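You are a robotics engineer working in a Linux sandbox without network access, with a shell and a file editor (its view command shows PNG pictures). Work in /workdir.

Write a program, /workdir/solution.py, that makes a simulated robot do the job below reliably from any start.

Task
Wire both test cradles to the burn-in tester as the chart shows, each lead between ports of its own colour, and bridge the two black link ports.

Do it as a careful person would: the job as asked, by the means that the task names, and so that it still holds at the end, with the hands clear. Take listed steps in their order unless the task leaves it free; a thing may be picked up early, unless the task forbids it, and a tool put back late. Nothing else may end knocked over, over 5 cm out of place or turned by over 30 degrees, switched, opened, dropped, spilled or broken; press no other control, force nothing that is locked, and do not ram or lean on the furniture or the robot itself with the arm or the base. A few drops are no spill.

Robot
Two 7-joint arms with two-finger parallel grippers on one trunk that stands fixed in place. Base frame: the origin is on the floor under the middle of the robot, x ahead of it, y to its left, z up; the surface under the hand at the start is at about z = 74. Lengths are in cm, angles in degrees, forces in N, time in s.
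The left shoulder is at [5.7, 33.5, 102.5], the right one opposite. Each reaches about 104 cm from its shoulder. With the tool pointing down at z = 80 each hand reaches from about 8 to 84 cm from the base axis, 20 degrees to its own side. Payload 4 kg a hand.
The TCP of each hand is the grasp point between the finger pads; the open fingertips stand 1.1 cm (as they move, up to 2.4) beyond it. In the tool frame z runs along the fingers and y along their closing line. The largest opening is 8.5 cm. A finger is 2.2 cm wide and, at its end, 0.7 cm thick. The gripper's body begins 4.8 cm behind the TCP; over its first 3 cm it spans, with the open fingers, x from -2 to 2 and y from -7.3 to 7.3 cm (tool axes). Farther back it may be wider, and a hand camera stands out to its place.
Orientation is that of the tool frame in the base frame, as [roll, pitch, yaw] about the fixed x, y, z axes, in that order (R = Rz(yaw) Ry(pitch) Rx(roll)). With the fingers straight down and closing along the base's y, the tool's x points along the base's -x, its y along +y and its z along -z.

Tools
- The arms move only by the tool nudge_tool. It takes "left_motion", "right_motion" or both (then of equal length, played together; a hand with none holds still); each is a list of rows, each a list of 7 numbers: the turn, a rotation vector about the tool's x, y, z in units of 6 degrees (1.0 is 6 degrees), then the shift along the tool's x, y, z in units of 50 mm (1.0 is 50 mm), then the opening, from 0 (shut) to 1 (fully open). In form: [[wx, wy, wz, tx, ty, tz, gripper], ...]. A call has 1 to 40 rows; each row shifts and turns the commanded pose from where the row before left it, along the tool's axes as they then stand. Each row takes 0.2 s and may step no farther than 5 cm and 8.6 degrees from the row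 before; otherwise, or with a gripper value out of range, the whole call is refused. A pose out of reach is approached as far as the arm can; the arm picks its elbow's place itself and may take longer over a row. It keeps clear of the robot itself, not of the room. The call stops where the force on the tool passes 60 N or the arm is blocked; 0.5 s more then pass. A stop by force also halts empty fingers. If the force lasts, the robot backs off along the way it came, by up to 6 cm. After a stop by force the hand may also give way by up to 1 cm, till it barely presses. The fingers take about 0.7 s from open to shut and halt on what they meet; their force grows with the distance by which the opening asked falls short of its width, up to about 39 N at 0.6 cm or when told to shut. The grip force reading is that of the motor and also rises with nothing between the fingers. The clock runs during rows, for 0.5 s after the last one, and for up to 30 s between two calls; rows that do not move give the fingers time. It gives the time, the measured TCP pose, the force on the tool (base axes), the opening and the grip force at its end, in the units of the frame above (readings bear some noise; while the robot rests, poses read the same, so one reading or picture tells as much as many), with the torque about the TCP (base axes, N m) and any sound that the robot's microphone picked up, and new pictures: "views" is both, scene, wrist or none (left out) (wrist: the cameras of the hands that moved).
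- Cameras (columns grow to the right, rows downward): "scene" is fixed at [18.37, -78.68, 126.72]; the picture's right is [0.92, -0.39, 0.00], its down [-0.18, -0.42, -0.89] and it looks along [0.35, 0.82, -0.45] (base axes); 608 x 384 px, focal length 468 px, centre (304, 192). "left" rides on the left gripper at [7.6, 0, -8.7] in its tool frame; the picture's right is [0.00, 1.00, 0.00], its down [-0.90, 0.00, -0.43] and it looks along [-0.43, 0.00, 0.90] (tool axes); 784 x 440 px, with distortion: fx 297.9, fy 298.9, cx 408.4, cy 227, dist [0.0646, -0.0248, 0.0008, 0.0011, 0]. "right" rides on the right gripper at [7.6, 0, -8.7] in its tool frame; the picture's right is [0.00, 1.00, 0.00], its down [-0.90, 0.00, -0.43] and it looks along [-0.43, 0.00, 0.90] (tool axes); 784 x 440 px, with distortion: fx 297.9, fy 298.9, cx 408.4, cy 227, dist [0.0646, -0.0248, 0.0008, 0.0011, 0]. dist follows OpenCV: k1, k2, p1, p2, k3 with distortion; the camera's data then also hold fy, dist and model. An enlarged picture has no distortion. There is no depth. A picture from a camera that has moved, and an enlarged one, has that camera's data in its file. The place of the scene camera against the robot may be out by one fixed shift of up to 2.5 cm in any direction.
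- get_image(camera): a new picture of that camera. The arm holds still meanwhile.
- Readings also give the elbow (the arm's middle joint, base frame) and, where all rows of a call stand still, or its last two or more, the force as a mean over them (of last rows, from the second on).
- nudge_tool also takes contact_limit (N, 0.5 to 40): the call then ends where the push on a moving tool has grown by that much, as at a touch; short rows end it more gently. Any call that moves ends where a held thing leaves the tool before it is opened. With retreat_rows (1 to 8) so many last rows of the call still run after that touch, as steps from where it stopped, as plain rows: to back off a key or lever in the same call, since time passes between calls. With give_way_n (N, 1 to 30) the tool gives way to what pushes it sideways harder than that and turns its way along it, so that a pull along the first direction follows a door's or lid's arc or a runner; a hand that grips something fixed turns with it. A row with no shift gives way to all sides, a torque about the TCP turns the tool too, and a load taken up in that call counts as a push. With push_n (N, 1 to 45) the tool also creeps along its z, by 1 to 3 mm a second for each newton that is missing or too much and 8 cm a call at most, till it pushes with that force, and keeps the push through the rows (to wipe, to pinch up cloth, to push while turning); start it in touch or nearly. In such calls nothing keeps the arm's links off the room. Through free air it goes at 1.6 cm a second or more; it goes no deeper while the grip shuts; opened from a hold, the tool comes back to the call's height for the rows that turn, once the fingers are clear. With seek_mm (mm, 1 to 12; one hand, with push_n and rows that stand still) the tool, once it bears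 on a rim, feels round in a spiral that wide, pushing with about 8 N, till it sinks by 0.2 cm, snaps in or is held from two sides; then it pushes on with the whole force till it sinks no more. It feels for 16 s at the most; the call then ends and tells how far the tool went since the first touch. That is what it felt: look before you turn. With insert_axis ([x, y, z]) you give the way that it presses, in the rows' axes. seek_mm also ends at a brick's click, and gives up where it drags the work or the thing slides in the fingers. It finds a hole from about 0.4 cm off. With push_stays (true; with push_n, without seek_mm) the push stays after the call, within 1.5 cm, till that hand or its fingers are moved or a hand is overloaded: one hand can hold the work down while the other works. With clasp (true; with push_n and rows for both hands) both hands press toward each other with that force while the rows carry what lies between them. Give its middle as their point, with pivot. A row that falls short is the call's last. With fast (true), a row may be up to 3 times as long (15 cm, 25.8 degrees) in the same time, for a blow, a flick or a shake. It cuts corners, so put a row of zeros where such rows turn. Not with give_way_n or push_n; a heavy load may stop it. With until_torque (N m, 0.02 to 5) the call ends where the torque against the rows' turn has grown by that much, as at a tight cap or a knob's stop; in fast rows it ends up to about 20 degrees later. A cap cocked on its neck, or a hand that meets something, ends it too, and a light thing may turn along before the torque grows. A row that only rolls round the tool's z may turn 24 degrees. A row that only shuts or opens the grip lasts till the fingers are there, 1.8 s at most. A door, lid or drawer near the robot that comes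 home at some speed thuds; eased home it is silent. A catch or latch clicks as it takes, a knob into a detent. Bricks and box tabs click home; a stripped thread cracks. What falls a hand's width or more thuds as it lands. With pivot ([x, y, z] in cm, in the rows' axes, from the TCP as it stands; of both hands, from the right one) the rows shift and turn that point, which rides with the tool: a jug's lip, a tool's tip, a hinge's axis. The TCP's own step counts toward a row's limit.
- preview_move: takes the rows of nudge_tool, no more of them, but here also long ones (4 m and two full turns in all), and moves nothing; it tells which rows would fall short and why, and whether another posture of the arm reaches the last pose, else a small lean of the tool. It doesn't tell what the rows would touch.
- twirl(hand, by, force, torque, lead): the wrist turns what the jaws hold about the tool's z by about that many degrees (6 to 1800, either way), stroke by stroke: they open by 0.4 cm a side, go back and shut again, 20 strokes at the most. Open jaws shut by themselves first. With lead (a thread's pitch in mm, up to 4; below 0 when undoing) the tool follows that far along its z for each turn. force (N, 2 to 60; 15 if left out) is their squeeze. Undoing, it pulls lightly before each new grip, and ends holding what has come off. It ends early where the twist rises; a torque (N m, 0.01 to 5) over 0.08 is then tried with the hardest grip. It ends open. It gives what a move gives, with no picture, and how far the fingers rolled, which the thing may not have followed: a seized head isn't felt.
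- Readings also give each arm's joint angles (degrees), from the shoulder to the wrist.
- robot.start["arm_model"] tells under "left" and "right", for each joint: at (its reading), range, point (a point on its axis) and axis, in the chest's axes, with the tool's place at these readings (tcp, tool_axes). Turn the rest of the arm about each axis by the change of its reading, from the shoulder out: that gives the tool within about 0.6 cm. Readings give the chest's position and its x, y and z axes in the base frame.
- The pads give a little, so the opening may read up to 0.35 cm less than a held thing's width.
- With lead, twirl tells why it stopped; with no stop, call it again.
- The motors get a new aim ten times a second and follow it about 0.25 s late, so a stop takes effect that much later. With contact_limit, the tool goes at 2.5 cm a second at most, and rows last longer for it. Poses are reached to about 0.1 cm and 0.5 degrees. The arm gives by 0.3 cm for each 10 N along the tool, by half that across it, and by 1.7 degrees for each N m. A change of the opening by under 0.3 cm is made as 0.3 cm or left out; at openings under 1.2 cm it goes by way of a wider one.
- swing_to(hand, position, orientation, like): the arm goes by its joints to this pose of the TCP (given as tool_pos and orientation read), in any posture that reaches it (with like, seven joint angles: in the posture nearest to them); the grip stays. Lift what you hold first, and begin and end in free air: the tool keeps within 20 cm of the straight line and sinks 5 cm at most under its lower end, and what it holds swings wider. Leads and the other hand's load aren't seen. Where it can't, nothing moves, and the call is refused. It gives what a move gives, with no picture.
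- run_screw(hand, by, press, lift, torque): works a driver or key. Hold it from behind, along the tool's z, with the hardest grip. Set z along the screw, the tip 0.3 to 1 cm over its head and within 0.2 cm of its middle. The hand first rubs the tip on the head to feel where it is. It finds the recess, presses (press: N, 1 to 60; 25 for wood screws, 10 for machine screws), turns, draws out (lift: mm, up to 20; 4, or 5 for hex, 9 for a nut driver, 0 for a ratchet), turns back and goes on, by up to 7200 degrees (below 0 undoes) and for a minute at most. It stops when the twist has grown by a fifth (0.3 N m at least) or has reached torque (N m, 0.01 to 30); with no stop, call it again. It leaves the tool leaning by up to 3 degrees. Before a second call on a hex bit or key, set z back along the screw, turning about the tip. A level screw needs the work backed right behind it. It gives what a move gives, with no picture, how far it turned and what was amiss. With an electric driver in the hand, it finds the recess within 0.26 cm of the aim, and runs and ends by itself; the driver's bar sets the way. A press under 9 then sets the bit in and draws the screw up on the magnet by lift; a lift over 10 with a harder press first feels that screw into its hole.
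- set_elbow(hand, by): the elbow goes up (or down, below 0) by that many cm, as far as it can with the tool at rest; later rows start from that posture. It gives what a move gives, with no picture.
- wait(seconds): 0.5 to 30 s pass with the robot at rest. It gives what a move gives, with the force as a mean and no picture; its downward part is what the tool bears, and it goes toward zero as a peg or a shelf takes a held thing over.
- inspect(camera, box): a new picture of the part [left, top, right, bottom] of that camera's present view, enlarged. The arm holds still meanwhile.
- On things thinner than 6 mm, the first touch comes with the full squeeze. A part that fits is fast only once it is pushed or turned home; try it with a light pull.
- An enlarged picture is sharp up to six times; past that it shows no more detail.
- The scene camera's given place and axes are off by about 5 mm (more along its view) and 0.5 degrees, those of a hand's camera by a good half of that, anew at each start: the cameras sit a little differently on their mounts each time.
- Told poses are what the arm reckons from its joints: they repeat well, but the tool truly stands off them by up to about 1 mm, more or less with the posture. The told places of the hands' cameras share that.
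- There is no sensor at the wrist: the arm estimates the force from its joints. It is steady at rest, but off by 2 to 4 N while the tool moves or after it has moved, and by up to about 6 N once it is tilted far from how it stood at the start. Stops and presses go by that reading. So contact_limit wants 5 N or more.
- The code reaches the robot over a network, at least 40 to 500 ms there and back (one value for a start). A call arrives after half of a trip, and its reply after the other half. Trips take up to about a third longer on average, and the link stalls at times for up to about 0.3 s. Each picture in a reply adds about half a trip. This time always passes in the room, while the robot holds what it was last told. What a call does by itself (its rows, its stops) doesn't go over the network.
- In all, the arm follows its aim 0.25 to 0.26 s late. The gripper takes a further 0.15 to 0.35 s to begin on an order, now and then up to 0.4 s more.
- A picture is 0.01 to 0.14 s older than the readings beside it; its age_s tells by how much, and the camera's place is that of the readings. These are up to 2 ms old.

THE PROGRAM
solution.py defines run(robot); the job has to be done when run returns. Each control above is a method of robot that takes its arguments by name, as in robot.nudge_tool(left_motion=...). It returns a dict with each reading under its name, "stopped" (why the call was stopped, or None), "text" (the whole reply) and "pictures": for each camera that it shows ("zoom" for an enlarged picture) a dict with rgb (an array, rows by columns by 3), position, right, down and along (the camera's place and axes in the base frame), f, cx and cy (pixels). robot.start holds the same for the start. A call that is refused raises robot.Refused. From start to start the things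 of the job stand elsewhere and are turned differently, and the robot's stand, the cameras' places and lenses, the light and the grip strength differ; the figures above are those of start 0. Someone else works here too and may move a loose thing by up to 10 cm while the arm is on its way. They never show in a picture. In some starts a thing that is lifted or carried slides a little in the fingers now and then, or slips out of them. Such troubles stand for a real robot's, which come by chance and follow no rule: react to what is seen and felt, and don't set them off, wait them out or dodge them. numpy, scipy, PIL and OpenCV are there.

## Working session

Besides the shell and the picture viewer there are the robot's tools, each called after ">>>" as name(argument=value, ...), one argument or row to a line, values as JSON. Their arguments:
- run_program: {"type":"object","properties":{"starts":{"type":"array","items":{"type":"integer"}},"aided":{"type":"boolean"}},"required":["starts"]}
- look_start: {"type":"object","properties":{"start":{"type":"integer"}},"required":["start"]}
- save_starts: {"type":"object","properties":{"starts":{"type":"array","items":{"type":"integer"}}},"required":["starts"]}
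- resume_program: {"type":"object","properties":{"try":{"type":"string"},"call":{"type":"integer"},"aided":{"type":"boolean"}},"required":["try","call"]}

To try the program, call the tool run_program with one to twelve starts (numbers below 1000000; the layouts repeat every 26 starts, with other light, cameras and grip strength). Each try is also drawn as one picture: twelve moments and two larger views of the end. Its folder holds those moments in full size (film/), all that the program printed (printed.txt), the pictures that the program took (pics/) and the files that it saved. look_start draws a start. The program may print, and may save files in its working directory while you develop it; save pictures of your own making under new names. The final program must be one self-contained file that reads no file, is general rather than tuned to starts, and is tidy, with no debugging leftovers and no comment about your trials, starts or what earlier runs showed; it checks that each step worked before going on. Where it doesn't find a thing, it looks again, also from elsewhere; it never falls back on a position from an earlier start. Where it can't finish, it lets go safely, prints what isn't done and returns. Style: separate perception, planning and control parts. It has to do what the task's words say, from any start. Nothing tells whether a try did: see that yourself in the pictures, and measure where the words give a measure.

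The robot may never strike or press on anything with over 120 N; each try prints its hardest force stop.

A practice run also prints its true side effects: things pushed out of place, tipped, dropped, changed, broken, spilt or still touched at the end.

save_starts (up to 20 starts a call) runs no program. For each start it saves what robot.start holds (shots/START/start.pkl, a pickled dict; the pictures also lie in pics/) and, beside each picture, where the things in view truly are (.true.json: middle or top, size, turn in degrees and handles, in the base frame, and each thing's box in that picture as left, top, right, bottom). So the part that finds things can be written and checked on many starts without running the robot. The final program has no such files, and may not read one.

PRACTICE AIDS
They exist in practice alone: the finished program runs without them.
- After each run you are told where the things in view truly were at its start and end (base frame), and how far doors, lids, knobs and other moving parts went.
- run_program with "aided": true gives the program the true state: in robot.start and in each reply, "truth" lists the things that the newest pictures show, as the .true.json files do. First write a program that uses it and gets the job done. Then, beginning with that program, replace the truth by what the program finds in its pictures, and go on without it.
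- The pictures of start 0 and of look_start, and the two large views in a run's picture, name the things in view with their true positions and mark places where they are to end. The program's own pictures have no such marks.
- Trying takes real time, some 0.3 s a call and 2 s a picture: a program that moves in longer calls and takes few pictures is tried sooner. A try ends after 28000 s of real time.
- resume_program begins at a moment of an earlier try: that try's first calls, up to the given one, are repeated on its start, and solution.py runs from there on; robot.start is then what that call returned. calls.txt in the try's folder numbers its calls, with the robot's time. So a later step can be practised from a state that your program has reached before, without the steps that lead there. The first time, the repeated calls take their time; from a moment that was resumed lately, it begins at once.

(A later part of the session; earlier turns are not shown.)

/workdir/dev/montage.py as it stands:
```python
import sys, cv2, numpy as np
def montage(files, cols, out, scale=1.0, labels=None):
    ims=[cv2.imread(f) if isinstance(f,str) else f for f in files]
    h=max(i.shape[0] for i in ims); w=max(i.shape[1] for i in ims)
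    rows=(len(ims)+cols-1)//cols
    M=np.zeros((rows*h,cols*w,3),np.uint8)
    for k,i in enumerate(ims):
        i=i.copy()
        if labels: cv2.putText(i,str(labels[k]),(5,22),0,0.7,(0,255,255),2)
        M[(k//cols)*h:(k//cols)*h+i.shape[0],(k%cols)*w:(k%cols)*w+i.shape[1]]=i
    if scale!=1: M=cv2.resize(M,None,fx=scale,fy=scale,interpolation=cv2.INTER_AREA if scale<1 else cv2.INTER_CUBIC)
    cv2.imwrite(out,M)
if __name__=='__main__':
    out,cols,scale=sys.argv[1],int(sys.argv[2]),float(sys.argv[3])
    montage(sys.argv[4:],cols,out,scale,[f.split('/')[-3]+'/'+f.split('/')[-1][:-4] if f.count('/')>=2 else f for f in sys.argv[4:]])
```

>>> run_program(
  starts=[0,3,7,14,20,24],
)

```text
start 0: the program ran to its end; ended at 46 s after 26 calls; force stops 0; side effects: none; picture: runs/006_start0/film.png
truly, at the start (base frame, cm): red test lead middle [44.5, 19.9, 74.4]; red test plug middle [55.9, 23.7, 74.6], turned -80.0 degrees; red test plug middle [55.4, 19.5, 74.6], turned -82.0 degrees; blue test lead middle [42.6, 7.6, 74.3]; blue test plug middle [54.4, 8.4, 74.6], turned -96.0 degrees; blue test plug middle [53.3, 4.5, 74.6], turned -96.0 degrees; green test lead middle [44.5, 34.0, 74.3]; green test plug middle [56.2, 32.5, 74.6], turned -107.0 degrees; green test plug middle [54.3, 28.9, 74.6], turned -107.0 degrees; yellow test lead middle [43.1, 14.3, 74.4]; yellow test plug middle [54.8, 16.1, 74.6], turned -89.0 degrees; yellow test plug middle [54.1, 12.1, 74.6], turned -90.0 degrees; red test lead middle [42.9, -21.0, 74.4]; red test plug middle [55.1, -23.4, 74.6], turned -108.0 degrees; red test plug middle [52.0, -26.4, 74.6], turned -106.0 degrees; blue test lead middle [47.0, -11.4, 74.4]
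truly, at the end (base frame, cm): red test lead middle [44.5, 19.9, 74.4]; red test plug middle [55.9, 23.7, 74.6], turned -80.0 degrees; red test plug middle [55.4, 19.5, 74.6], turned -82.0 degrees; blue test lead middle [42.6, 7.6, 74.3]; blue test plug middle [54.4, 8.4, 74.6], turned -96.0 degrees; blue test plug middle [53.3, 4.5, 74.6], turned -96.0 degrees; green test lead middle [44.5, 34.0, 74.3]; green test plug middle [56.2, 32.5, 74.6], turned -107.0 degrees; green test plug middle [54.3, 28.9, 74.6], turned -107.0 degrees; yellow test lead middle [43.1, 14.3, 74.4]; yellow test plug middle [54.8, 16.1, 74.6], turned -89.0 degrees; yellow test plug middle [54.1, 12.1, 74.6], turned -90.0 degrees; red test lead middle [42.9, -21.0, 74.4]; red test plug middle [55.1, -23.4, 74.6], turned -108.0 degrees; red test plug middle [52.0, -26.4, 74.6], turned -106.0 degrees; blue test lead middle [47.0, -11.4, 74.4]
.4, -1.6] [0.0, 0.14, 0.02] w 8.51 0.0 t 13.8 []
go left [59.16 22.53 83.  ] -> [59.15, 22.52, 82.97] [180.0, 8.0, -179.9] F [0.0, -0.4, 0.0] [0.03, 0.02, 0.13] w 8.51 0.1 t 15.3 []
go left [57.16 16.53 94.  ] -> [57.12, 16.47, 93.99] [-180.0, 0.0, 179.9] F [1.5, 2.2, -1.1] [-0.41, 0.28, 0.01] w 8.51 0.0 t 16.7 []
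go left [49.16  7.53 94.  ] -> [49.1, 7.48, 94.01] [179.9, 0.0, 179.9] F [0.2, 1.6, -0.7] [-0.23, 0.12, -0.05] w 8.51 0.0 t 18.1 []
go left [49.16 28.53 94.  ] -> [49.15, 28.58, 94.0] [-179.9, 0.0, -180.0] F [0.1, -2.1, -0.6] [0.32, 0.14, 0.12] w 8.51 0.0 t 19.9 []
go left [41.16 16.53 98.  ] -> [41.12, 16.46, 98.01] [179.9, 0.0, 179.9] F [0.6, 0.6, -1.7] [-0.07, 0.21, 0.03] w 8.51 0.0 t 21.6 []
go left [ 45.  40. 102.] -> [45.04, 39.85, 101.97] [-179.8, 9.9, -179.9] F [0.4, 1.8, 0.8] [-0.33, 0.13, 0.05] w 8.51 0.1 t 24.1 []
go right [ 54.23 -19.15  88.  ] -> [54.27, -19.09, 88.02] [179.9, 35.2, 179.9] F [2.6, 0.8, -0.3] [-0.15, 0.18, 0.25] w 8.51 0.1 t 26.8 []
go right [ 55.23 -10.15  87.  ] -> [55.22, -10.06, 87.01] [-179.8, 25.1, 145.1] F [2.5, 0.3, 0.4] [0.02, 0.52, 0.02] w 8.51 0.0 t 28.7 []
go right [ 55.23 -23.15  87.  ] -> [55.23, -23.14, 86.98] [179.8, 25.2, -160.2] F [1.9, 0.5, 0.0] [-0.1, 0.25, 0.15] w 8.51 0.2 t 30.9 []
go right [ 57.23 -19.15  88.  ] -> [57.27, -19.11, 88.05] [-158.9, 18.7, -172.9] F [1.2, 0.7, 1.0] [-0.11, 0.2, -0.07] w 8.51 0.0 t 32.5 []
go right [ 57.23 -19.15  88.  ] -> [57.22, -19.08, 88.03] [158.9, 18.9, 173.0] F [2.7, 0.9, 1.0] [-0.27, 0.46, 0.34] w 8.51 0.1 t 34.4 []
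go right [ 59.23 -13.15  83.  ] -> [59.25, -13.13, 83.05] [-179.9, 7.9, 179.9] F [1.8, 0.5, 0.6] [0.0, 0.23, -0.03] w 8.51 0.0 t 35.9 []
go right [ 59.23 -25.15  83.  ] -> [59.26, -25.11, 83.0] [-180.0, 7.9, 179.8] F [0.3, 0.6, 1.8] [-0.16, 0.22, 0.04] w 8.51 0.0 t 37.5 []
go right [ 57.23 -19.15  94.  ] -> [57.24, -19.07, 94.03] [179.7, 0.0, -180.0] F [1.9, -0.7, 1.3] [-0.12, 0.27, 0.04] w 8.51 0.1 t 38.9 []
go right [ 49.23 -10.15  94.  ] -> [49.23, -10.08, 94.09] [179.8, 0.1, -180.0] F [1.1, 0.3, -0.2] [-0.09, 0.31, 0.18] w 8.51 0.0 t 40.3 []
go right [ 49.23 -31.15  94.  ] -> [49.23, -31.19, 94.02] [179.7, 0.0, -180.0] F [2.0, 1.3, 1.5] [-0.15, 0.42, 0.09] w 8.51 0.2 t 42.3 []
go right [ 41.23 -19.15  98.  ] -> [41.17, -19.1, 98.01] [179.8, 0.0, -180.0] F [1.3, 1.0, 1.8] [-0.15, 0.21, -0.02] w 8.51 0.0 t 43.9 []
go right [ 45. -40. 102.] -> [45.05, -40.02, 101.99] [179.6, 9.9, 179.9] F [2.2, 0.0, 0.7] [-0.09, 0.33, 0.16] w 8.51 0.0 t 45.6 []

start 3: the program ran to its end; ended at 49 s after 26 calls; force stops 0; side effects: none; picture: runs/006_start3/film.png
truly, at the start (base frame, cm): red test lead middle [38.0, 30.8, 74.3]; red test plug middle [49.1, 27.6, 74.6], turned -115.0 degrees; red test plug middle [47.7, 25.0, 74.6], turned -114.0 degrees; blue test lead middle [45.0, 10.0, 74.3]; blue test plug middle [56.5, 13.3, 74.6], turned -83.0 degrees; blue test plug middle [56.1, 9.2, 74.6], turned -83.0 degrees; green test lead middle [45.4, 35.8, 74.3]; green test plug middle [57.1, 38.1, 74.6], turned -86.0 degrees; green test plug middle [56.3, 34.1, 74.6], turned -88.0 degrees; yellow test lead middle [47.6, 20.5, 74.3]; yellow test plug middle [58.3, 25.5, 74.6], turned -74.0 degrees; yellow test plug middle [58.7, 21.5, 74.6], turned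 -74.0 degrees; red test lead middle [42.8, -17.6, 74.3]; red test plug middle [54.7, -18.0, 74.6], turned -102.0 degrees; red test plug middle [53.1, -21.8, 74.6], turned -102.0 degrees; blue test lead middle [39.2, -2.1, 74.3]
truly, at the end (base frame, cm): red test lead middle [38.0, 30.8, 74.3]; red test plug middle [49.1, 27.6, 74.6], turned -115.0 degrees; red test plug middle [47.7, 25.0, 74.6], turned -114.0 degrees; blue test lead middle [45.0, 10.0, 74.3]; blue test plug middle [56.5, 13.3, 74.6], turned -83.0 degrees; blue test plug middle [56.1, 9.2, 74.6], turned -83.0 degrees; green test lead middle [45.4, 35.8, 74.3]; green test plug middle [57.1, 38.1, 74.6], turned -86.0 degrees; green test plug middle [56.3, 34.1, 74.6], turned -88.0 degrees; yellow test lead middle [47.6, 20.5, 74.3]; yellow test plug middle [58.3, 25.5, 74.6], turned -74.0 degrees; yellow test plug middle [58.7, 21.5, 74.6], turned -74.0 degrees; red test lead middle [42.8, -17.6, 74.3]; red test plug middle [54.7, -18.0, 74.6], turned -102.0 degrees; red test plug middle [53.1, -21.8, 74.6], turned -102.0 degrees; blue test lead middle [39.2, -2.1, 74.3]
.8, 0.9] [0.38, 0.24, 0.13] w 8.52 0.2 t 15.3 []
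go left [60.04 27.36 83.  ] -> [60.07, 27.31, 83.05] [180.0, 8.1, -179.8] F [0.1, -1.2, -1.1] [0.15, 0.15, -0.04] w 8.52 0.1 t 16.8 []
go left [58.04 21.36 94.  ] -> [58.08, 21.26, 94.04] [179.9, 0.0, 179.9] F [-1.0, -1.8, -0.5] [0.14, -0.08, -0.04] w 8.52 0.2 t 18.5 []
go left [50.04 12.36 94.  ] -> [50.05, 12.34, 93.98] [179.9, 0.0, 179.9] F [-0.3, -2.7, 0.0] [0.33, -0.01, -0.09] w 8.52 0.1 t 20.0 []
go left [50.04 33.36 94.  ] -> [50.03, 33.41, 93.98] [180.0, 0.0, 179.9] F [0.4, -2.6, 0.8] [0.2, 0.16, -0.03] w 8.52 0.1 t 21.9 []
go left [42.04 21.36 98.  ] -> [42.06, 21.35, 98.03] [179.9, 0.0, 179.9] F [-1.1, -1.2, 1.0] [-0.01, -0.08, -0.09] w 8.52 0.0 t 23.6 []
go left [ 45.  40. 102.] -> [45.04, 40.08, 102.02] [180.0, 9.9, 180.0] F [-0.4, -1.3, -0.9] [0.02, 0.03, 0.03] w 8.52 0.0 t 25.4 []
go right [ 54.74 -14.81  88.  ] -> [54.74, -14.77, 87.93] [180.0, 35.1, -180.0] F [2.2, -2.0, 0.5] [0.12, 0.26, 0.03] w 8.52 0.1 t 28.3 []
go right [55.74 -5.81 87.  ] -> [55.73, -5.78, 86.9] [-180.0, 25.0, 145.0] F [1.0, -1.5, 3.3] [0.25, 0.31, 0.0] w 8.52 0.0 t 30.2 []
go right [ 55.74 -18.81  87.  ] -> [55.74, -18.82, 87.03] [-179.9, 24.8, -159.8] F [2.7, -1.2, 2.2] [0.21, 0.37, 0.08] w 8.52 0.0 t 32.5 []
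go right [ 57.74 -14.81  88.  ] -> [57.79, -14.78, 87.97] [-158.8, 18.8, -172.9] F [1.0, -0.9, 2.7] [0.3, 0.34, -0.28] w 8.52 0.0 t 34.2 []
go right [ 57.74 -14.81  88.  ] -> [57.75, -14.79, 88.04] [159.0, 18.6, 172.7] F [3.0, -2.9, 1.6] [0.26, 0.44, 0.28] w 8.52 0.0 t 36.4 []
go right [59.74 -8.81 83.  ] -> [59.74, -8.75, 82.96] [179.8, 8.0, 179.8] F [2.7, -2.5, 2.0] [0.2, 0.29, -0.04] w 8.52 0.1 t 38.0 []
go right [ 59.74 -20.81  83.  ] -> [59.71, -20.83, 83.04] [179.8, 8.0, 179.9] F [0.4, 0.2, 2.7] [-0.04, 0.13, -0.03] w 8.52 0.0 t 39.7 []
go right [ 57.74 -14.81  94.  ] -> [57.75, -14.79, 93.99] [179.9, -0.1, 179.9] F [1.0, -3.1, 1.0] [0.49, 0.03, -0.08] w 8.52 0.0 t 41.2 []
go right [49.74 -5.81 94.  ] -> [49.67, -5.8, 93.97] [179.9, 0.0, 179.9] F [0.7, -2.0, 1.3] [0.29, 0.03, -0.11] w 8.52 0.0 t 42.7 []
go right [ 49.74 -26.81  94.  ] -> [49.73, -26.8, 93.99] [179.7, -0.1, 179.9] F [1.8, -0.2, 1.9] [0.19, 0.05, -0.24] w 8.52 0.0 t 44.6 []
go right [ 41.74 -14.81  98.  ] -> [41.75, -14.85, 97.97] [179.9, 0.0, 179.9] F [1.4, -1.8, 1.3] [0.41, -0.04, -0.15] w 8.52 0.1 t 46.4 []
go right [ 45. -40. 102.] -> [45.05, -39.96, 101.99] [180.0, 9.6, -179.9] F [0.8, -0.3, 2.5] [-0.16, 0.13, -0.19] w 8.52 0.1 t 49.1 []

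start 7: the program ran to its end; ended at 48 s after 26 calls; force stops 0; side effects: none; picture: runs/006_start7/film.png
truly, at the start (base frame, cm): red test lead middle [49.7, 31.5, 74.3]; red test plug middle [61.2, 34.4, 74.6], turned -86.0 degrees; red test plug middle [60.7, 30.3, 74.6], turned -86.0 degrees; blue test lead middle [43.6, 15.4, 74.3]; blue test plug middle [55.2, 18.0, 74.6], turned -87.0 degrees; blue test plug middle [54.6, 14.0, 74.6], turned -87.0 degrees; green test lead middle [39.6, 38.2, 74.3]; green test plug middle [51.0, 41.8, 74.6], turned -82.0 degrees; green test plug middle [50.7, 37.7, 74.6], turned -82.0 degrees; yellow test lead middle [42.1, 26.5, 74.3]; yellow test plug middle [53.9, 25.7, 74.6], turned -103.0 degrees; yellow test plug middle [52.2, 21.9, 74.6], turned -103.0 degrees; red test lead middle [44.5, -16.5, 74.3]; red test plug middle [55.8, -13.2, 74.6], turned -82.0 degrees; red test plug middle [55.5, -15.8, 74.6], turned -79.0 degrees; blue test lead middle [42.8, 2.5, 74.3]
truly, at the end (base frame, cm): red test lead middle [49.7, 31.5, 74.3]; red test plug middle [61.2, 34.4, 74.6], turned -86.0 degrees; red test plug middle [60.7, 30.3, 74.6], turned -86.0 degrees; blue test lead middle [43.6, 15.4, 74.3]; blue test plug middle [55.2, 18.0, 74.6], turned -87.0 degrees; blue test plug middle [54.6, 14.0, 74.6], turned -87.0 degrees; green test lead middle [39.6, 38.2, 74.3]; green test plug middle [51.0, 41.8, 74.6], turned -82.0 degrees; green test plug middle [50.7, 37.7, 74.6], turned -82.0 degrees; yellow test lead middle [42.1, 26.5, 74.3]; yellow test plug middle [53.9, 25.7, 74.6], turned -103.0 degrees; yellow test plug middle [52.2, 21.9, 74.6], turned -103.0 degrees; red test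 lead middle [44.5, -16.5, 74.3]; red test plug middle [55.8, -13.2, 74.6], turned -82.0 degrees; red test plug middle [55.5, -15.8, 74.6], turned -79.0 degrees; blue test lead middle [42.8, 2.5, 74.3]
F [2.9, 0.4, -0.9] [0.01, 0.35, 0.16] w 8.51 0.2 t 15.4 []
go left [63.74 32.55 83.  ] -> [63.77, 32.57, 83.04] [180.0, 8.0, -180.0] F [-0.1, -0.2, -1.1] [0.0, 0.0, 0.19] w 8.51 0.1 t 16.9 []
go left [61.74 26.55 94.  ] -> [61.74, 26.44, 94.0] [-179.9, 0.0, -180.0] F [0.9, -0.6, -1.0] [0.07, 0.02, 0.04] w 8.51 0.1 t 18.5 []
go left [53.74 17.55 94.  ] -> [53.7, 17.55, 94.06] [-179.9, 0.0, -180.0] F [1.6, 1.2, -0.8] [-0.21, 0.22, -0.02] w 8.51 0.1 t 20.1 []
go left [53.74 38.55 94.  ] -> [53.78, 38.53, 94.02] [-179.9, 0.0, -180.0] F [-0.2, 2.1, 0.2] [-0.36, 0.0, 0.11] w 8.51 0.1 t 22.1 []
go left [45.74 26.55 98.  ] -> [45.75, 26.56, 98.04] [180.0, 0.0, -180.0] F [0.3, 0.1, -3.1] [-0.04, 0.05, -0.01] w 8.51 0.0 t 23.7 []
go left [ 45.  40. 102.] -> [45.07, 40.0, 102.06] [180.0, 10.1, 179.8] F [-1.1, 1.4, -1.0] [-0.3, -0.36, 0.15] w 8.51 0.0 t 25.4 []
go right [58.79 -9.39 88.  ] -> [58.75, -9.34, 88.01] [179.8, 34.7, 179.7] F [-1.1, -2.5, 0.6] [0.08, -0.07, 0.32] w 8.51 0.1 t 27.9 []
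go right [59.79 -0.39 87.  ] -> [59.77, -0.33, 86.99] [179.9, 25.0, 145.0] F [-1.7, -0.6, -1.0] [-0.03, -0.47, 0.29] w 8.51 0.1 t 29.8 []
go right [ 59.79 -13.39  87.  ] -> [59.72, -13.37, 87.01] [179.9, 24.8, -160.0] F [0.4, -0.6, 0.5] [-0.01, 0.17, 0.07] w 8.51 0.0 t 32.2 []
go right [61.79 -9.39 88.  ] -> [61.81, -9.31, 87.97] [-158.9, 18.5, -172.9] F [-1.1, -1.2, 1.1] [0.19, -0.36, 0.16] w 8.51 0.0 t 33.9 []
go right [61.79 -9.39 88.  ] -> [61.75, -9.38, 87.96] [159.1, 18.8, 173.2] F [-0.5, -1.5, 0.8] [0.12, 0.06, 0.27] w 8.51 0.0 t 35.7 []
go right [63.79 -3.39 83.  ] -> [63.79, -3.33, 83.03] [179.9, 7.8, 179.8] F [-0.9, -1.3, -0.3] [0.26, -0.3, 0.06] w 8.51 0.1 t 37.3 []
go right [ 63.79 -15.39  83.  ] -> [63.79, -15.37, 82.99] [179.9, 7.8, 179.8] F [0.2, -0.5, 0.4] [0.05, 0.1, -0.13] w 8.51 0.1 t 38.8 []
go right [61.79 -9.39 94.  ] -> [61.76, -9.34, 94.04] [-180.0, -0.2, 180.0] F [0.0, -1.5, 1.7] [0.19, 0.05, 0.07] w 8.51 0.0 t 40.2 []
go right [53.79 -0.39 94.  ] -> [53.75, -0.29, 94.01] [-179.9, -0.2, -179.9] F [2.0, -0.1, 0.1] [0.03, 0.21, -0.09] w 8.51 0.0 t 41.7 []
go right [ 53.79 -21.39  94.  ] -> [53.73, -21.4, 93.97] [179.9, -0.1, 180.0] F [0.1, 1.7, -1.0] [-0.22, 0.02, 0.1] w 8.51 0.1 t 43.5 []
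go right [45.79 -9.39 98.  ] -> [45.74, -9.33, 98.05] [-180.0, 0.0, 180.0] F [1.3, -0.4, -1.9] [0.08, 0.16, -0.1] w 8.51 0.0 t 45.2 []
go right [ 45. -40. 102.] -> [45.01, -39.95, 102.0] [179.7, 9.9, -179.8] F [-2.1, 1.0, -0.2] [-0.11, -0.18, 0.12] w 8.51 0.0 t 47.8 []

start 14: the program ran to its end; ended at 46 s after 26 calls; force stops 0; side effects: none; picture: runs/006_start14/film.png
truly, at the start (base frame, cm): red test lead middle [46.4, 32.7, 74.3]; red test plug middle [58.1, 34.5, 74.6], turned -91.0 degrees; red test plug middle [57.2, 30.5, 74.6], turned -91.0 degrees; blue test lead middle [45.7, 13.9, 74.4]; blue test plug middle [57.0, 17.9, 74.7], turned -79.0 degrees; blue test plug middle [56.8, 13.7, 74.7], turned -81.0 degrees; green test lead middle [49.6, 41.2, 74.3]; green test plug middle [61.4, 42.6, 74.6], turned -93.0 degrees; green test plug middle [60.4, 38.6, 74.6], turned -93.0 degrees; yellow test lead middle [53.0, 27.1, 74.3]; yellow test plug middle [64.7, 30.1, 74.6], turned -91.0 degrees; yellow test plug middle [63.8, 26.1, 74.6], turned -91.0 degrees; red test lead middle [43.5, -12.5, 74.3]; red test plug middle [55.4, -12.5, 74.6], turned -99.0 degrees; red test plug middle [54.0, -16.3, 74.6], turned -99.0 degrees; blue test lead middle [44.5, 3.9, 74.3]
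truly, at the end (base frame, cm): red test lead middle [46.4, 32.7, 74.3]; red test plug middle [58.1, 34.5, 74.6], turned -91.0 degrees; red test plug middle [57.2, 30.5, 74.6], turned -91.0 degrees; blue test lead middle [45.7, 13.9, 74.4]; blue test plug middle [57.0, 17.9, 74.7], turned -79.0 degrees; blue test plug middle [56.8, 13.7, 74.7], turned -81.0 degrees; green test lead middle [49.6, 41.2, 74.3]; green test plug middle [61.4, 42.6, 74.6], turned -93.0 degrees; green test plug middle [60.4, 38.6, 74.6], turned -93.0 degrees; yellow test lead middle [53.0, 27.1, 74.3]; yellow test plug middle [64.7, 30.1, 74.6], turned -91.0 degrees; yellow test plug middle [63.8, 26.1, 74.6], turned -91.0 degrees; red test lead middle [43.5, -12.5, 74.3]; red test plug middle [55.4, -12.5, 74.6], turned -99.0 degrees; red test plug middle [54.0, -16.3, 74.6], turned -99.0 degrees; blue test lead middle [44.5, 3.9, 74.3]
3, -1.6, -0.4] [0.25, 0.13, 0.04] w 8.51 0.0 t 15.2 []
go left [63.95 32.39 83.  ] -> [63.95, 32.42, 83.0] [-179.8, 8.1, 179.9] F [0.6, -2.1, -0.6] [0.4, -0.04, 0.17] w 8.51 0.1 t 16.7 []
go left [61.95 26.39 94.  ] -> [61.97, 26.38, 94.04] [-179.9, 0.0, 180.0] F [-1.0, -2.1, -0.5] [0.21, -0.25, 0.12] w 8.51 0.0 t 18.1 []
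go left [53.95 17.39 94.  ] -> [53.97, 17.39, 94.0] [-180.0, 0.1, 180.0] F [-0.1, -0.4, 0.2] [0.18, 0.03, -0.07] w 8.51 0.0 t 19.5 []
go left [53.95 38.39 94.  ] -> [53.93, 38.46, 93.97] [-179.8, 0.0, 180.0] F [-0.1, -3.2, -1.0] [0.67, 0.02, -0.04] w 8.51 0.1 t 21.2 []
go left [45.95 26.39 98.  ] -> [45.97, 26.43, 98.0] [-180.0, 0.1, 180.0] F [-0.9, -0.7, -0.7] [0.17, -0.15, -0.02] w 8.51 0.1 t 22.8 []
go left [ 45.  40. 102.] -> [45.0, 40.07, 101.95] [-179.8, 9.9, -179.7] F [0.2, -1.3, -1.3] [0.32, -0.15, 0.06] w 8.51 0.1 t 24.4 []
go right [59.09 -9.3  88.  ] -> [59.05, -9.22, 87.97] [179.8, 34.8, 179.9] F [-1.4, 1.2, 1.1] [0.14, 0.15, 0.04] w 8.51 0.1 t 26.9 []
go right [60.09 -0.3  87.  ] -> [60.06, -0.25, 87.04] [179.8, 24.8, 144.8] F [-1.2, 0.3, 0.3] [0.06, -0.09, -0.04] w 8.51 0.2 t 28.7 []
go right [ 60.09 -13.3   87.  ] -> [60.1, -13.29, 87.03] [179.9, 25.3, -159.9] F [-2.3, 1.9, 2.5] [-0.24, -0.07, 0.08] w 8.51 0.0 t 30.9 []
go right [62.09 -9.3  88.  ] -> [62.08, -9.21, 88.02] [-159.1, 18.6, -173.1] F [0.7, -0.9, -0.7] [0.28, 0.21, 0.04] w 8.51 0.2 t 32.5 []
go right [62.09 -9.3  88.  ] -> [62.11, -9.28, 88.0] [158.8, 18.7, 172.7] F [-3.0, 3.9, 0.9] [-0.45, -0.24, -0.33] w 8.51 0.0 t 34.3 []
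go right [64.09 -3.3  83.  ] -> [64.12, -3.17, 83.01] [179.8, 8.0, 180.0] F [-2.6, 1.6, 0.3] [-0.22, -0.22, -0.14] w 8.51 0.0 t 35.7 []
go right [ 64.09 -15.3   83.  ] -> [64.13, -15.29, 82.99] [179.9, 8.0, 180.0] F [-0.7, 0.0, 0.1] [-0.01, -0.06, 0.09] w 8.51 0.0 t 37.1 []
go right [62.09 -9.3  94.  ] -> [62.11, -9.25, 93.99] [-180.0, 0.2, 180.0] F [-1.0, 0.0, -0.2] [0.01, 0.1, -0.07] w 8.51 0.3 t 38.5 []
go right [54.09 -0.3  94.  ] -> [54.05, -0.26, 94.03] [-180.0, 0.2, 180.0] F [0.0, 0.0, 0.7] [0.01, 0.18, -0.03] w 8.51 0.0 t 40.0 []
go right [ 54.09 -21.3   94.  ] -> [54.08, -21.24, 94.03] [179.9, 0.1, 180.0] F [-1.5, 0.6, 0.7] [-0.11, 0.01, 0.16] w 8.51 0.0 t 41.9 []
go right [46.09 -9.3  98.  ] -> [46.1, -9.31, 98.03] [-180.0, 0.2, 180.0] F [-1.6, 1.0, 1.3] [-0.19, -0.08, 0.13] w 8.51 0.0 t 43.5 []
go right [ 45. -40. 102.] -> [45.03, -40.04, 102.03] [-180.0, 10.1, -179.7] F [-0.5, 0.1, 0.4] [-0.02, 0.12, -0.01] w 8.51 0.0 t 46.0 []

start 20: the program ran to its end; ended at 50 s after 26 calls; force stops 0; side effects: none; picture: runs/006_start20/film.png
truly, at the start (base frame, cm): red test lead middle [46.8, 32.1, 74.3]; red test plug middle [58.5, 33.7, 74.6], turned -92.0 degrees; red test plug middle [57.7, 29.7, 74.6], turned -92.0 degrees; blue test lead middle [46.0, 16.4, 74.4]; blue test plug middle [57.4, 16.7, 74.6], turned -96.0 degrees; blue test plug middle [57.1, 13.5, 74.6], turned -94.0 degrees; green test lead middle [38.7, 37.1, 74.2]; green test plug middle [49.9, 41.1, 74.6], turned -75.0 degrees; green test plug middle [49.4, 38.1, 74.6], turned -76.0 degrees; yellow test lead middle [47.6, 21.7, 74.3]; yellow test plug middle [59.1, 26.2, 74.6], turned -81.0 degrees; yellow test plug middle [58.6, 18.0, 74.6], turned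 -96.0 degrees; red test lead middle [44.2, -16.8, 74.3]; red test plug middle [55.5, -13.3, 74.6], turned -82.0 degrees; red test plug middle [55.3, -17.4, 74.6], turned -82.0 degrees; blue test lead middle [45.8, 1.0, 74.3]
truly, at the end (base frame, cm): red test lead middle [46.8, 32.1, 74.3]; red test plug middle [58.5, 33.7, 74.6], turned -92.0 degrees; red test plug middle [57.7, 29.7, 74.6], turned -92.0 degrees; blue test lead middle [46.0, 16.4, 74.4]; blue test plug middle [57.4, 16.7, 74.6], turned -96.0 degrees; blue test plug middle [57.1, 13.5, 74.6], turned -94.0 degrees; green test lead middle [38.7, 37.1, 74.2]; green test plug middle [49.9, 41.1, 74.6], turned -75.0 degrees; green test plug middle [49.4, 38.1, 74.6], turned -76.0 degrees; yellow test lead middle [47.6, 21.7, 74.3]; yellow test plug middle [59.1, 26.2, 74.6], turned -81.0 degrees; yellow test plug middle [58.6, 18.0, 74.6], turned -96.0 degrees; red test lead middle [44.2, -16.8, 74.3]; red test plug middle [55.5, -13.3, 74.6], turned -82.0 degrees; red test plug middle [55.3, -17.4, 74.6], turned -82.0 degrees; blue test lead middle [45.8, 1.0, 74.3]
11, 0.15, 0.09] w 8.51 0.0 t 16.3 []
go left [64.89 32.29 83.  ] -> [64.84, 32.28, 83.01] [-179.9, 7.9, -180.0] F [-1.9, 0.9, 0.8] [-0.18, -0.34, -0.03] w 8.51 0.1 t 17.9 []
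go left [62.89 26.29 94.  ] -> [62.86, 26.27, 94.0] [179.9, -0.1, -179.9] F [-0.5, -0.9, 0.4] [-0.04, -0.12, 0.12] w 8.51 0.0 t 19.4 []
go left [54.89 17.29 94.  ] -> [54.89, 17.27, 93.99] [179.9, -0.1, -179.8] F [0.6, -1.6, 1.3] [0.31, -0.06, 0.28] w 8.51 0.1 t 21.0 []
go left [54.89 38.29 94.  ] -> [54.91, 38.34, 93.97] [-180.0, -0.1, -179.8] F [0.6, 0.6, 1.7] [-0.21, 0.05, 0.0] w 8.51 0.0 t 23.0 []
go left [46.89 26.29 98.  ] -> [46.87, 26.25, 98.01] [179.9, -0.1, -179.8] F [0.6, -0.2, 0.9] [0.05, 0.06, -0.05] w 8.51 0.0 t 24.7 []
go left [ 45.  40. 102.] -> [45.02, 40.05, 102.02] [-179.9, 9.8, 179.9] F [0.0, -1.3, 0.9] [0.07, 0.05, 0.26] w 8.51 0.0 t 26.3 []
go right [59.86 -9.19 88.  ] -> [59.86, -9.3, 87.91] [-179.7, 34.8, -179.9] F [-3.4, -0.2, -2.8] [0.22, -0.65, -0.15] w 8.51 0.1 t 29.6 []
go right [60.86 -0.19 87.  ] -> [60.87, -0.25, 86.89] [-179.9, 24.7, 144.8] F [-2.9, -1.1, -2.7] [0.11, -0.68, 0.07] w 8.51 0.1 t 31.4 []
go right [ 60.86 -13.19  87.  ] -> [60.83, -13.22, 86.94] [-179.7, 24.8, -160.1] F [-2.5, 0.0, -2.8] [0.19, -0.47, -0.08] w 8.51 0.1 t 34.5 []
go right [62.86 -9.19 88.  ] -> [62.89, -9.23, 87.88] [-159.0, 18.4, -172.9] F [-1.9, 0.3, -2.2] [0.05, -0.5, -0.13] w 8.51 0.0 t 36.1 []
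go right [62.86 -9.19 88.  ] -> [62.88, -9.17, 87.94] [158.6, 18.5, 173.0] F [-3.5, -0.1, -1.5] [0.27, -0.54, -0.24] w 8.51 0.1 t 38.0 []
go right [64.86 -3.19 83.  ] -> [64.87, -3.14, 82.92] [179.9, 7.8, -179.9] F [-4.1, 0.2, -2.0] [0.13, -0.69, -0.13] w 8.51 0.0 t 39.6 []
go right [ 64.86 -15.19  83.  ] -> [64.9, -15.26, 82.89] [180.0, 7.9, 180.0] F [-1.9, 0.0, -3.5] [0.08, -0.39, -0.03] w 8.51 0.0 t 41.1 []
go right [62.86 -9.19 94.  ] -> [62.88, -9.18, 93.91] [179.9, 0.0, 180.0] F [-4.8, 0.0, -0.8] [0.09, -0.65, -0.1] w 8.51 0.1 t 42.5 []
go right [54.86 -0.19 94.  ] -> [54.88, -0.22, 93.94] [180.0, 0.0, 180.0] F [-2.4, -0.5, -3.2] [0.14, -0.46, 0.05] w 8.51 0.1 t 44.1 []
go right [ 54.86 -21.19  94.  ] -> [54.9, -21.21, 93.97] [179.8, 0.0, 180.0] F [-3.1, -0.5, -2.0] [0.18, -0.59, -0.06] w 8.51 0.0 t 46.0 []
go right [46.86 -9.19 98.  ] -> [46.86, -9.18, 97.99] [179.9, 0.1, 180.0] F [-3.4, -2.2, -1.2] [0.4, -0.64, -0.07] w 8.51 0.1 t 47.6 []
go right [ 45. -40. 102.] -> [45.05, -40.01, 101.95] [179.8, 9.8, -179.9] F [-2.3, 0.5, -2.8] [0.01, -0.52, -0.19] w 8.51 0.0 t 50.3 []

start 24: the program ran to its end; ended at 52 s after 26 calls; force stops 0; side effects: none; picture: runs/006_start24/film.png
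truly, at the start (base frame, cm): red test lead middle [41.3, 34.3, 74.3]; red test plug middle [53.2, 33.4, 74.6], turned -104.0 degrees; red test plug middle [51.4, 29.7, 74.6], turned -104.0 degrees; blue test lead middle [47.7, 17.5, 74.5]; blue test plug middle [59.8, 17.7, 74.7], turned -101.0 degrees; blue test plug middle [57.5, 11.9, 74.7], turned -107.0 degrees; green test lead middle [53.4, 38.7, 74.3]; green test plug middle [64.6, 42.7, 74.6], turned -80.0 degrees; green test plug middle [64.5, 38.6, 74.6], turned -80.0 degrees; yellow test lead middle [50.5, 19.3, 74.3]; yellow test plug middle [59.3, 27.4, 74.6], turned -58.0 degrees; yellow test plug middle [60.8, 23.6, 74.6], turned -57.0 degrees; red test lead middle [45.1, -13.0, 74.4]; red test plug middle [56.3, -13.8, 74.6], turned -104.0 degrees; red test plug middle [56.1, -16.6, 74.6], turned -102.0 degrees; blue test lead middle [46.7, -0.4, 74.3]
truly, at the end (base frame, cm): red test lead middle [41.3, 34.3, 74.3]; red test plug middle [53.2, 33.4, 74.6], turned -104.0 degrees; red test plug middle [51.4, 29.7, 74.6], turned -104.0 degrees; blue test lead middle [47.7, 17.5, 74.5]; blue test plug middle [59.8, 17.7, 74.7], turned -101.0 degrees; blue test plug middle [57.5, 11.9, 74.7], turned -107.0 degrees; green test lead middle [53.4, 38.7, 74.3]; green test plug middle [64.6, 42.7, 74.6], turned -80.0 degrees; green test plug middle [64.5, 38.6, 74.6], turned -80.0 degrees; yellow test lead middle [50.5, 19.3, 74.3]; yellow test plug middle [59.3, 27.4, 74.6], turned -58.0 degrees; yellow test plug middle [60.8, 23.6, 74.6], turned -57.0 degrees; red test lead middle [45.1, -13.0, 74.4]; red test plug middle [56.3, -13.8, 74.6], turned -104.0 degrees; red test plug middle [56.1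, -16.6, 74.6], turned -102.0 degrees; blue test lead middle [46.7, -0.4, 74.3]
-2.5, -1.1, 0.4] [0.13, -0.2, 0.08] w 8.53 0.0 t 17.4 []
go left [64.45 32.28 83.  ] -> [64.45, 32.33, 83.01] [-179.9, 8.0, -180.0] F [-1.4, -1.6, -0.8] [0.2, -0.18, 0.12] w 8.53 0.1 t 19.0 []
go left [62.45 26.28 94.  ] -> [62.43, 26.27, 94.0] [-179.7, -0.1, 180.0] F [-0.6, -1.0, -0.4] [0.08, -0.08, -0.01] w 8.53 0.0 t 20.6 []
go left [54.45 17.28 94.  ] -> [54.38, 17.27, 94.02] [-179.8, -0.1, -179.9] F [-1.6, -1.3, -0.4] [0.14, -0.19, 0.11] w 8.53 0.1 t 22.1 []
go left [54.45 38.28 94.  ] -> [54.46, 38.2, 94.06] [-179.8, -0.1, -179.9] F [-1.7, -0.7, -1.0] [0.17, -0.19, -0.1] w 8.53 0.0 t 24.8 []
go left [46.45 26.28 98.  ] -> [46.43, 26.25, 98.04] [-179.8, -0.1, 180.0] F [-1.2, 0.2, -1.0] [0.02, -0.11, 0.0] w 8.53 0.0 t 26.6 []
go left [ 45.  40. 102.] -> [45.02, 39.98, 102.06] [-179.7, 9.9, 179.9] F [-3.3, -1.5, -1.4] [0.2, -0.31, 0.07] w 8.53 0.1 t 28.2 []
go right [59.37 -9.32 88.  ] -> [59.29, -9.22, 88.01] [179.9, 34.9, 180.0] F [1.0, 0.4, -1.1] [-0.05, -0.05, 0.04] w 8.53 0.1 t 30.9 []
go right [60.37 -0.32 87.  ] -> [60.33, -0.27, 86.96] [-179.8, 24.9, 144.9] F [0.3, -0.9, 0.2] [0.0, -0.03, 0.13] w 8.53 0.1 t 32.8 []
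go right [ 60.37 -13.32  87.  ] -> [60.3, -13.29, 86.93] [179.7, 25.0, -159.9] F [-1.2, 1.6, -0.5] [-0.18, -0.17, 0.02] w 8.53 0.1 t 35.2 []
go right [62.37 -9.32 88.  ] -> [62.4, -9.24, 88.01] [-159.1, 18.8, -172.9] F [1.2, -1.6, 0.6] [0.19, 0.08, 0.1] w 8.53 0.0 t 36.9 []
go right [62.37 -9.32 88.  ] -> [62.39, -9.31, 88.06] [158.9, 18.6, 172.8] F [-0.3, 0.3, -1.1] [-0.06, 0.01, 0.0] w 8.53 0.0 t 38.9 []
go right [64.37 -3.32 83.  ] -> [64.29, -3.27, 82.96] [179.8, 7.7, -179.8] F [-0.5, -0.8, 0.8] [0.22, -0.1, 0.02] w 8.53 0.0 t 40.6 []
go right [ 64.37 -15.32  83.  ] -> [64.36, -15.27, 83.02] [179.9, 7.8, -179.9] F [0.2, -0.5, 0.1] [0.11, 0.06, 0.1] w 8.53 0.2 t 42.3 []
go right [62.37 -9.32 94.  ] -> [62.37, -9.21, 94.03] [179.9, 0.0, 180.0] F [-0.3, -0.5, 0.3] [0.04, -0.13, -0.01] w 8.53 0.1 t 43.8 []
go right [54.37 -0.32 94.  ] -> [54.3, -0.32, 94.05] [179.9, 0.0, 180.0] F [0.5, -0.6, 0.1] [0.19, 0.12, 0.04] w 8.53 0.1 t 45.5 []
go right [ 54.37 -21.32  94.  ] -> [54.39, -21.27, 94.04] [179.9, 0.0, 180.0] F [-1.6, -1.4, -0.3] [0.21, -0.22, 0.02] w 8.53 0.1 t 47.5 []
go right [46.37 -9.32 98.  ] -> [46.35, -9.32, 98.04] [179.9, 0.1, 180.0] F [-0.1, -1.0, 0.6] [0.22, -0.16, 0.01] w 8.53 0.0 t 49.3 []
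go right [ 45. -40. 102.] -> [45.01, -40.0, 101.99] [180.0, 9.8, -179.7] F [0.3, -1.0, 0.7] [0.15, 0.2, 0.05] w 8.53 0.0 t 51.9 []
```

```bash
cd /workdir; grep GROUPS runs/*/printed.txt
```

```text
runs/006_start0/printed.txt:GROUPS [[64.15, 24.33, 78.2], [64.17, 8.74, 78.2], [64.21, -11.37, 78.2], [64.25, -26.94, 78.2]]
runs/006_start14/printed.txt:GROUPS [[68.93, 34.17, 78.2], [68.97, 18.61, 78.2], [69.04, -1.48, 78.2], [69.13, -17.12, 78.2]]
runs/006_start20/printed.txt:GROUPS [[69.9, 34.03, 78.2], [69.88, 18.55, 78.2], [69.86, -1.45, 78.2], [69.87, -16.94, 78.2]]
runs/006_start24/printed.txt:GROUPS [[69.48, 34.03, 78.2], [69.41, 18.53, 78.2], [69.38, -1.52, 78.2], [69.35, -17.12, 78.2]]
runs/006_start3/printed.txt:GROUPS [[65.1, 29.29, 78.2], [64.98, 13.43, 78.2], [64.8, -6.95, 78.2], [64.69, -22.68, 78.2]]
runs/006_start7/printed.txt:GROUPS [[68.75, 34.42, 78.2], [68.74, 18.69, 78.2], [68.77, -1.55, 78.2], [68.8, -17.22, 78.2]]
```

```bash
cd /workdir; python3 dev/montage.py view/m1.png 3 0.8 runs/006_start20/pics/0{02,15,16,18,20}_*.png runs/006_start20/pics/0{22,23,24,25}_*.png runs/006_start3/pics/024_*.png runs/006_start14/pics/0{22,10}_*.png
```

```text
[ WARN:0@0.048] global loadsave.cpp:275 findDecoder imread_('runs/006_start20/pics/018_*.png'): can't open/read file: check file path/integrity
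[ WARN:0@0.093] global loadsave.cpp:275 findDecoder imread_('runs/006_start20/pics/025_*.png'): can't open/read file: check file path/integrity
[ WARN:0@0.107] global loadsave.cpp:275 findDecoder imread_('runs/006_start14/pics/022_*.png'): can't open/read file: check file path/integrity
Traceback (most recent call last):
  File "/workdir/dev/montage.py", line 15, in <module>
    montage(sys.argv[4:],cols,out,scale,[f.split('/')[-3]+'/'+f.split('/')[-1][:-4] if f.count('/')>=2 else f for f in sys.argv[4:]])
    ~~~~~~~^^^^^^^^^^^^^^^^^^^^^^^^^^^^^^^^^^^^^^^^^^^^^^^^^^^^^^^^^^^^^^^^^^^^^^^^^^^^^^^^^^^^^^^^^^^^^^^^^^^^^^^^^^^^^^^^^^^^^^^^^^
  File "/workdir/dev/montage.py", line 4, in montage
    h=max(i.shape[0] for i in ims); w=max(i.shape[1] for i in ims)
  File "/workdir/dev/montage.py", line 4, in <genexpr>
    h=max(i.shape[0] for i in ims); w=max(i.shape[1] for i in ims)
          ^^^^^^^
AttributeError: 'NoneType' object has no attribute 'shape'
```

View /workdir/view/m1.png

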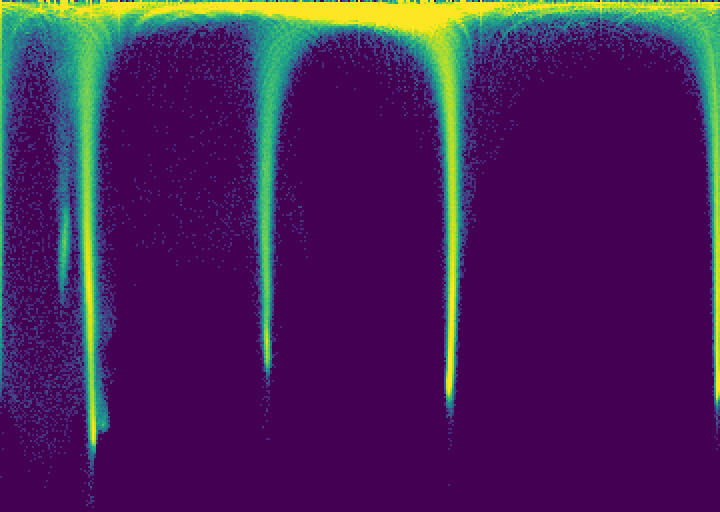

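```bash
cd /workdir; cat > dev/pick.py <<'E'
import sys,glob
sys.path.insert(0,'/workdir/dev')
from montage import montage
# pick.py cols scale run:idx,idx ...
files=[];lab=[]
for a in sys.argv[3:]:
    run,idx=a.split(':'); fs=[f for f in sorted(glob.glob(f'/workdir/runs/{run}/pics/*.png'),key=lambda f:(int(f.split('/')[-1].split('_')[0]),f)) if '/000_' not in f]
    for i in idx.split(','):
        ii=range(int(i.split('~')[0]),int(i.split('~')[1])+1) if '~' in i else [int(i)]
        for j in ii: files.append(fs[j]); lab.append(f'{run[4:]}:{j}')
montage(files,int(sys.argv[1]),'/workdir/view/m1.png',float(sys.argv[2]),lab)
E
python3 dev/pick.py 3 0.8 006_start20:0,12,13,15,17,19,20,21,22 006_start3:21 006_start14:19,8
```

```text
(no output)
```

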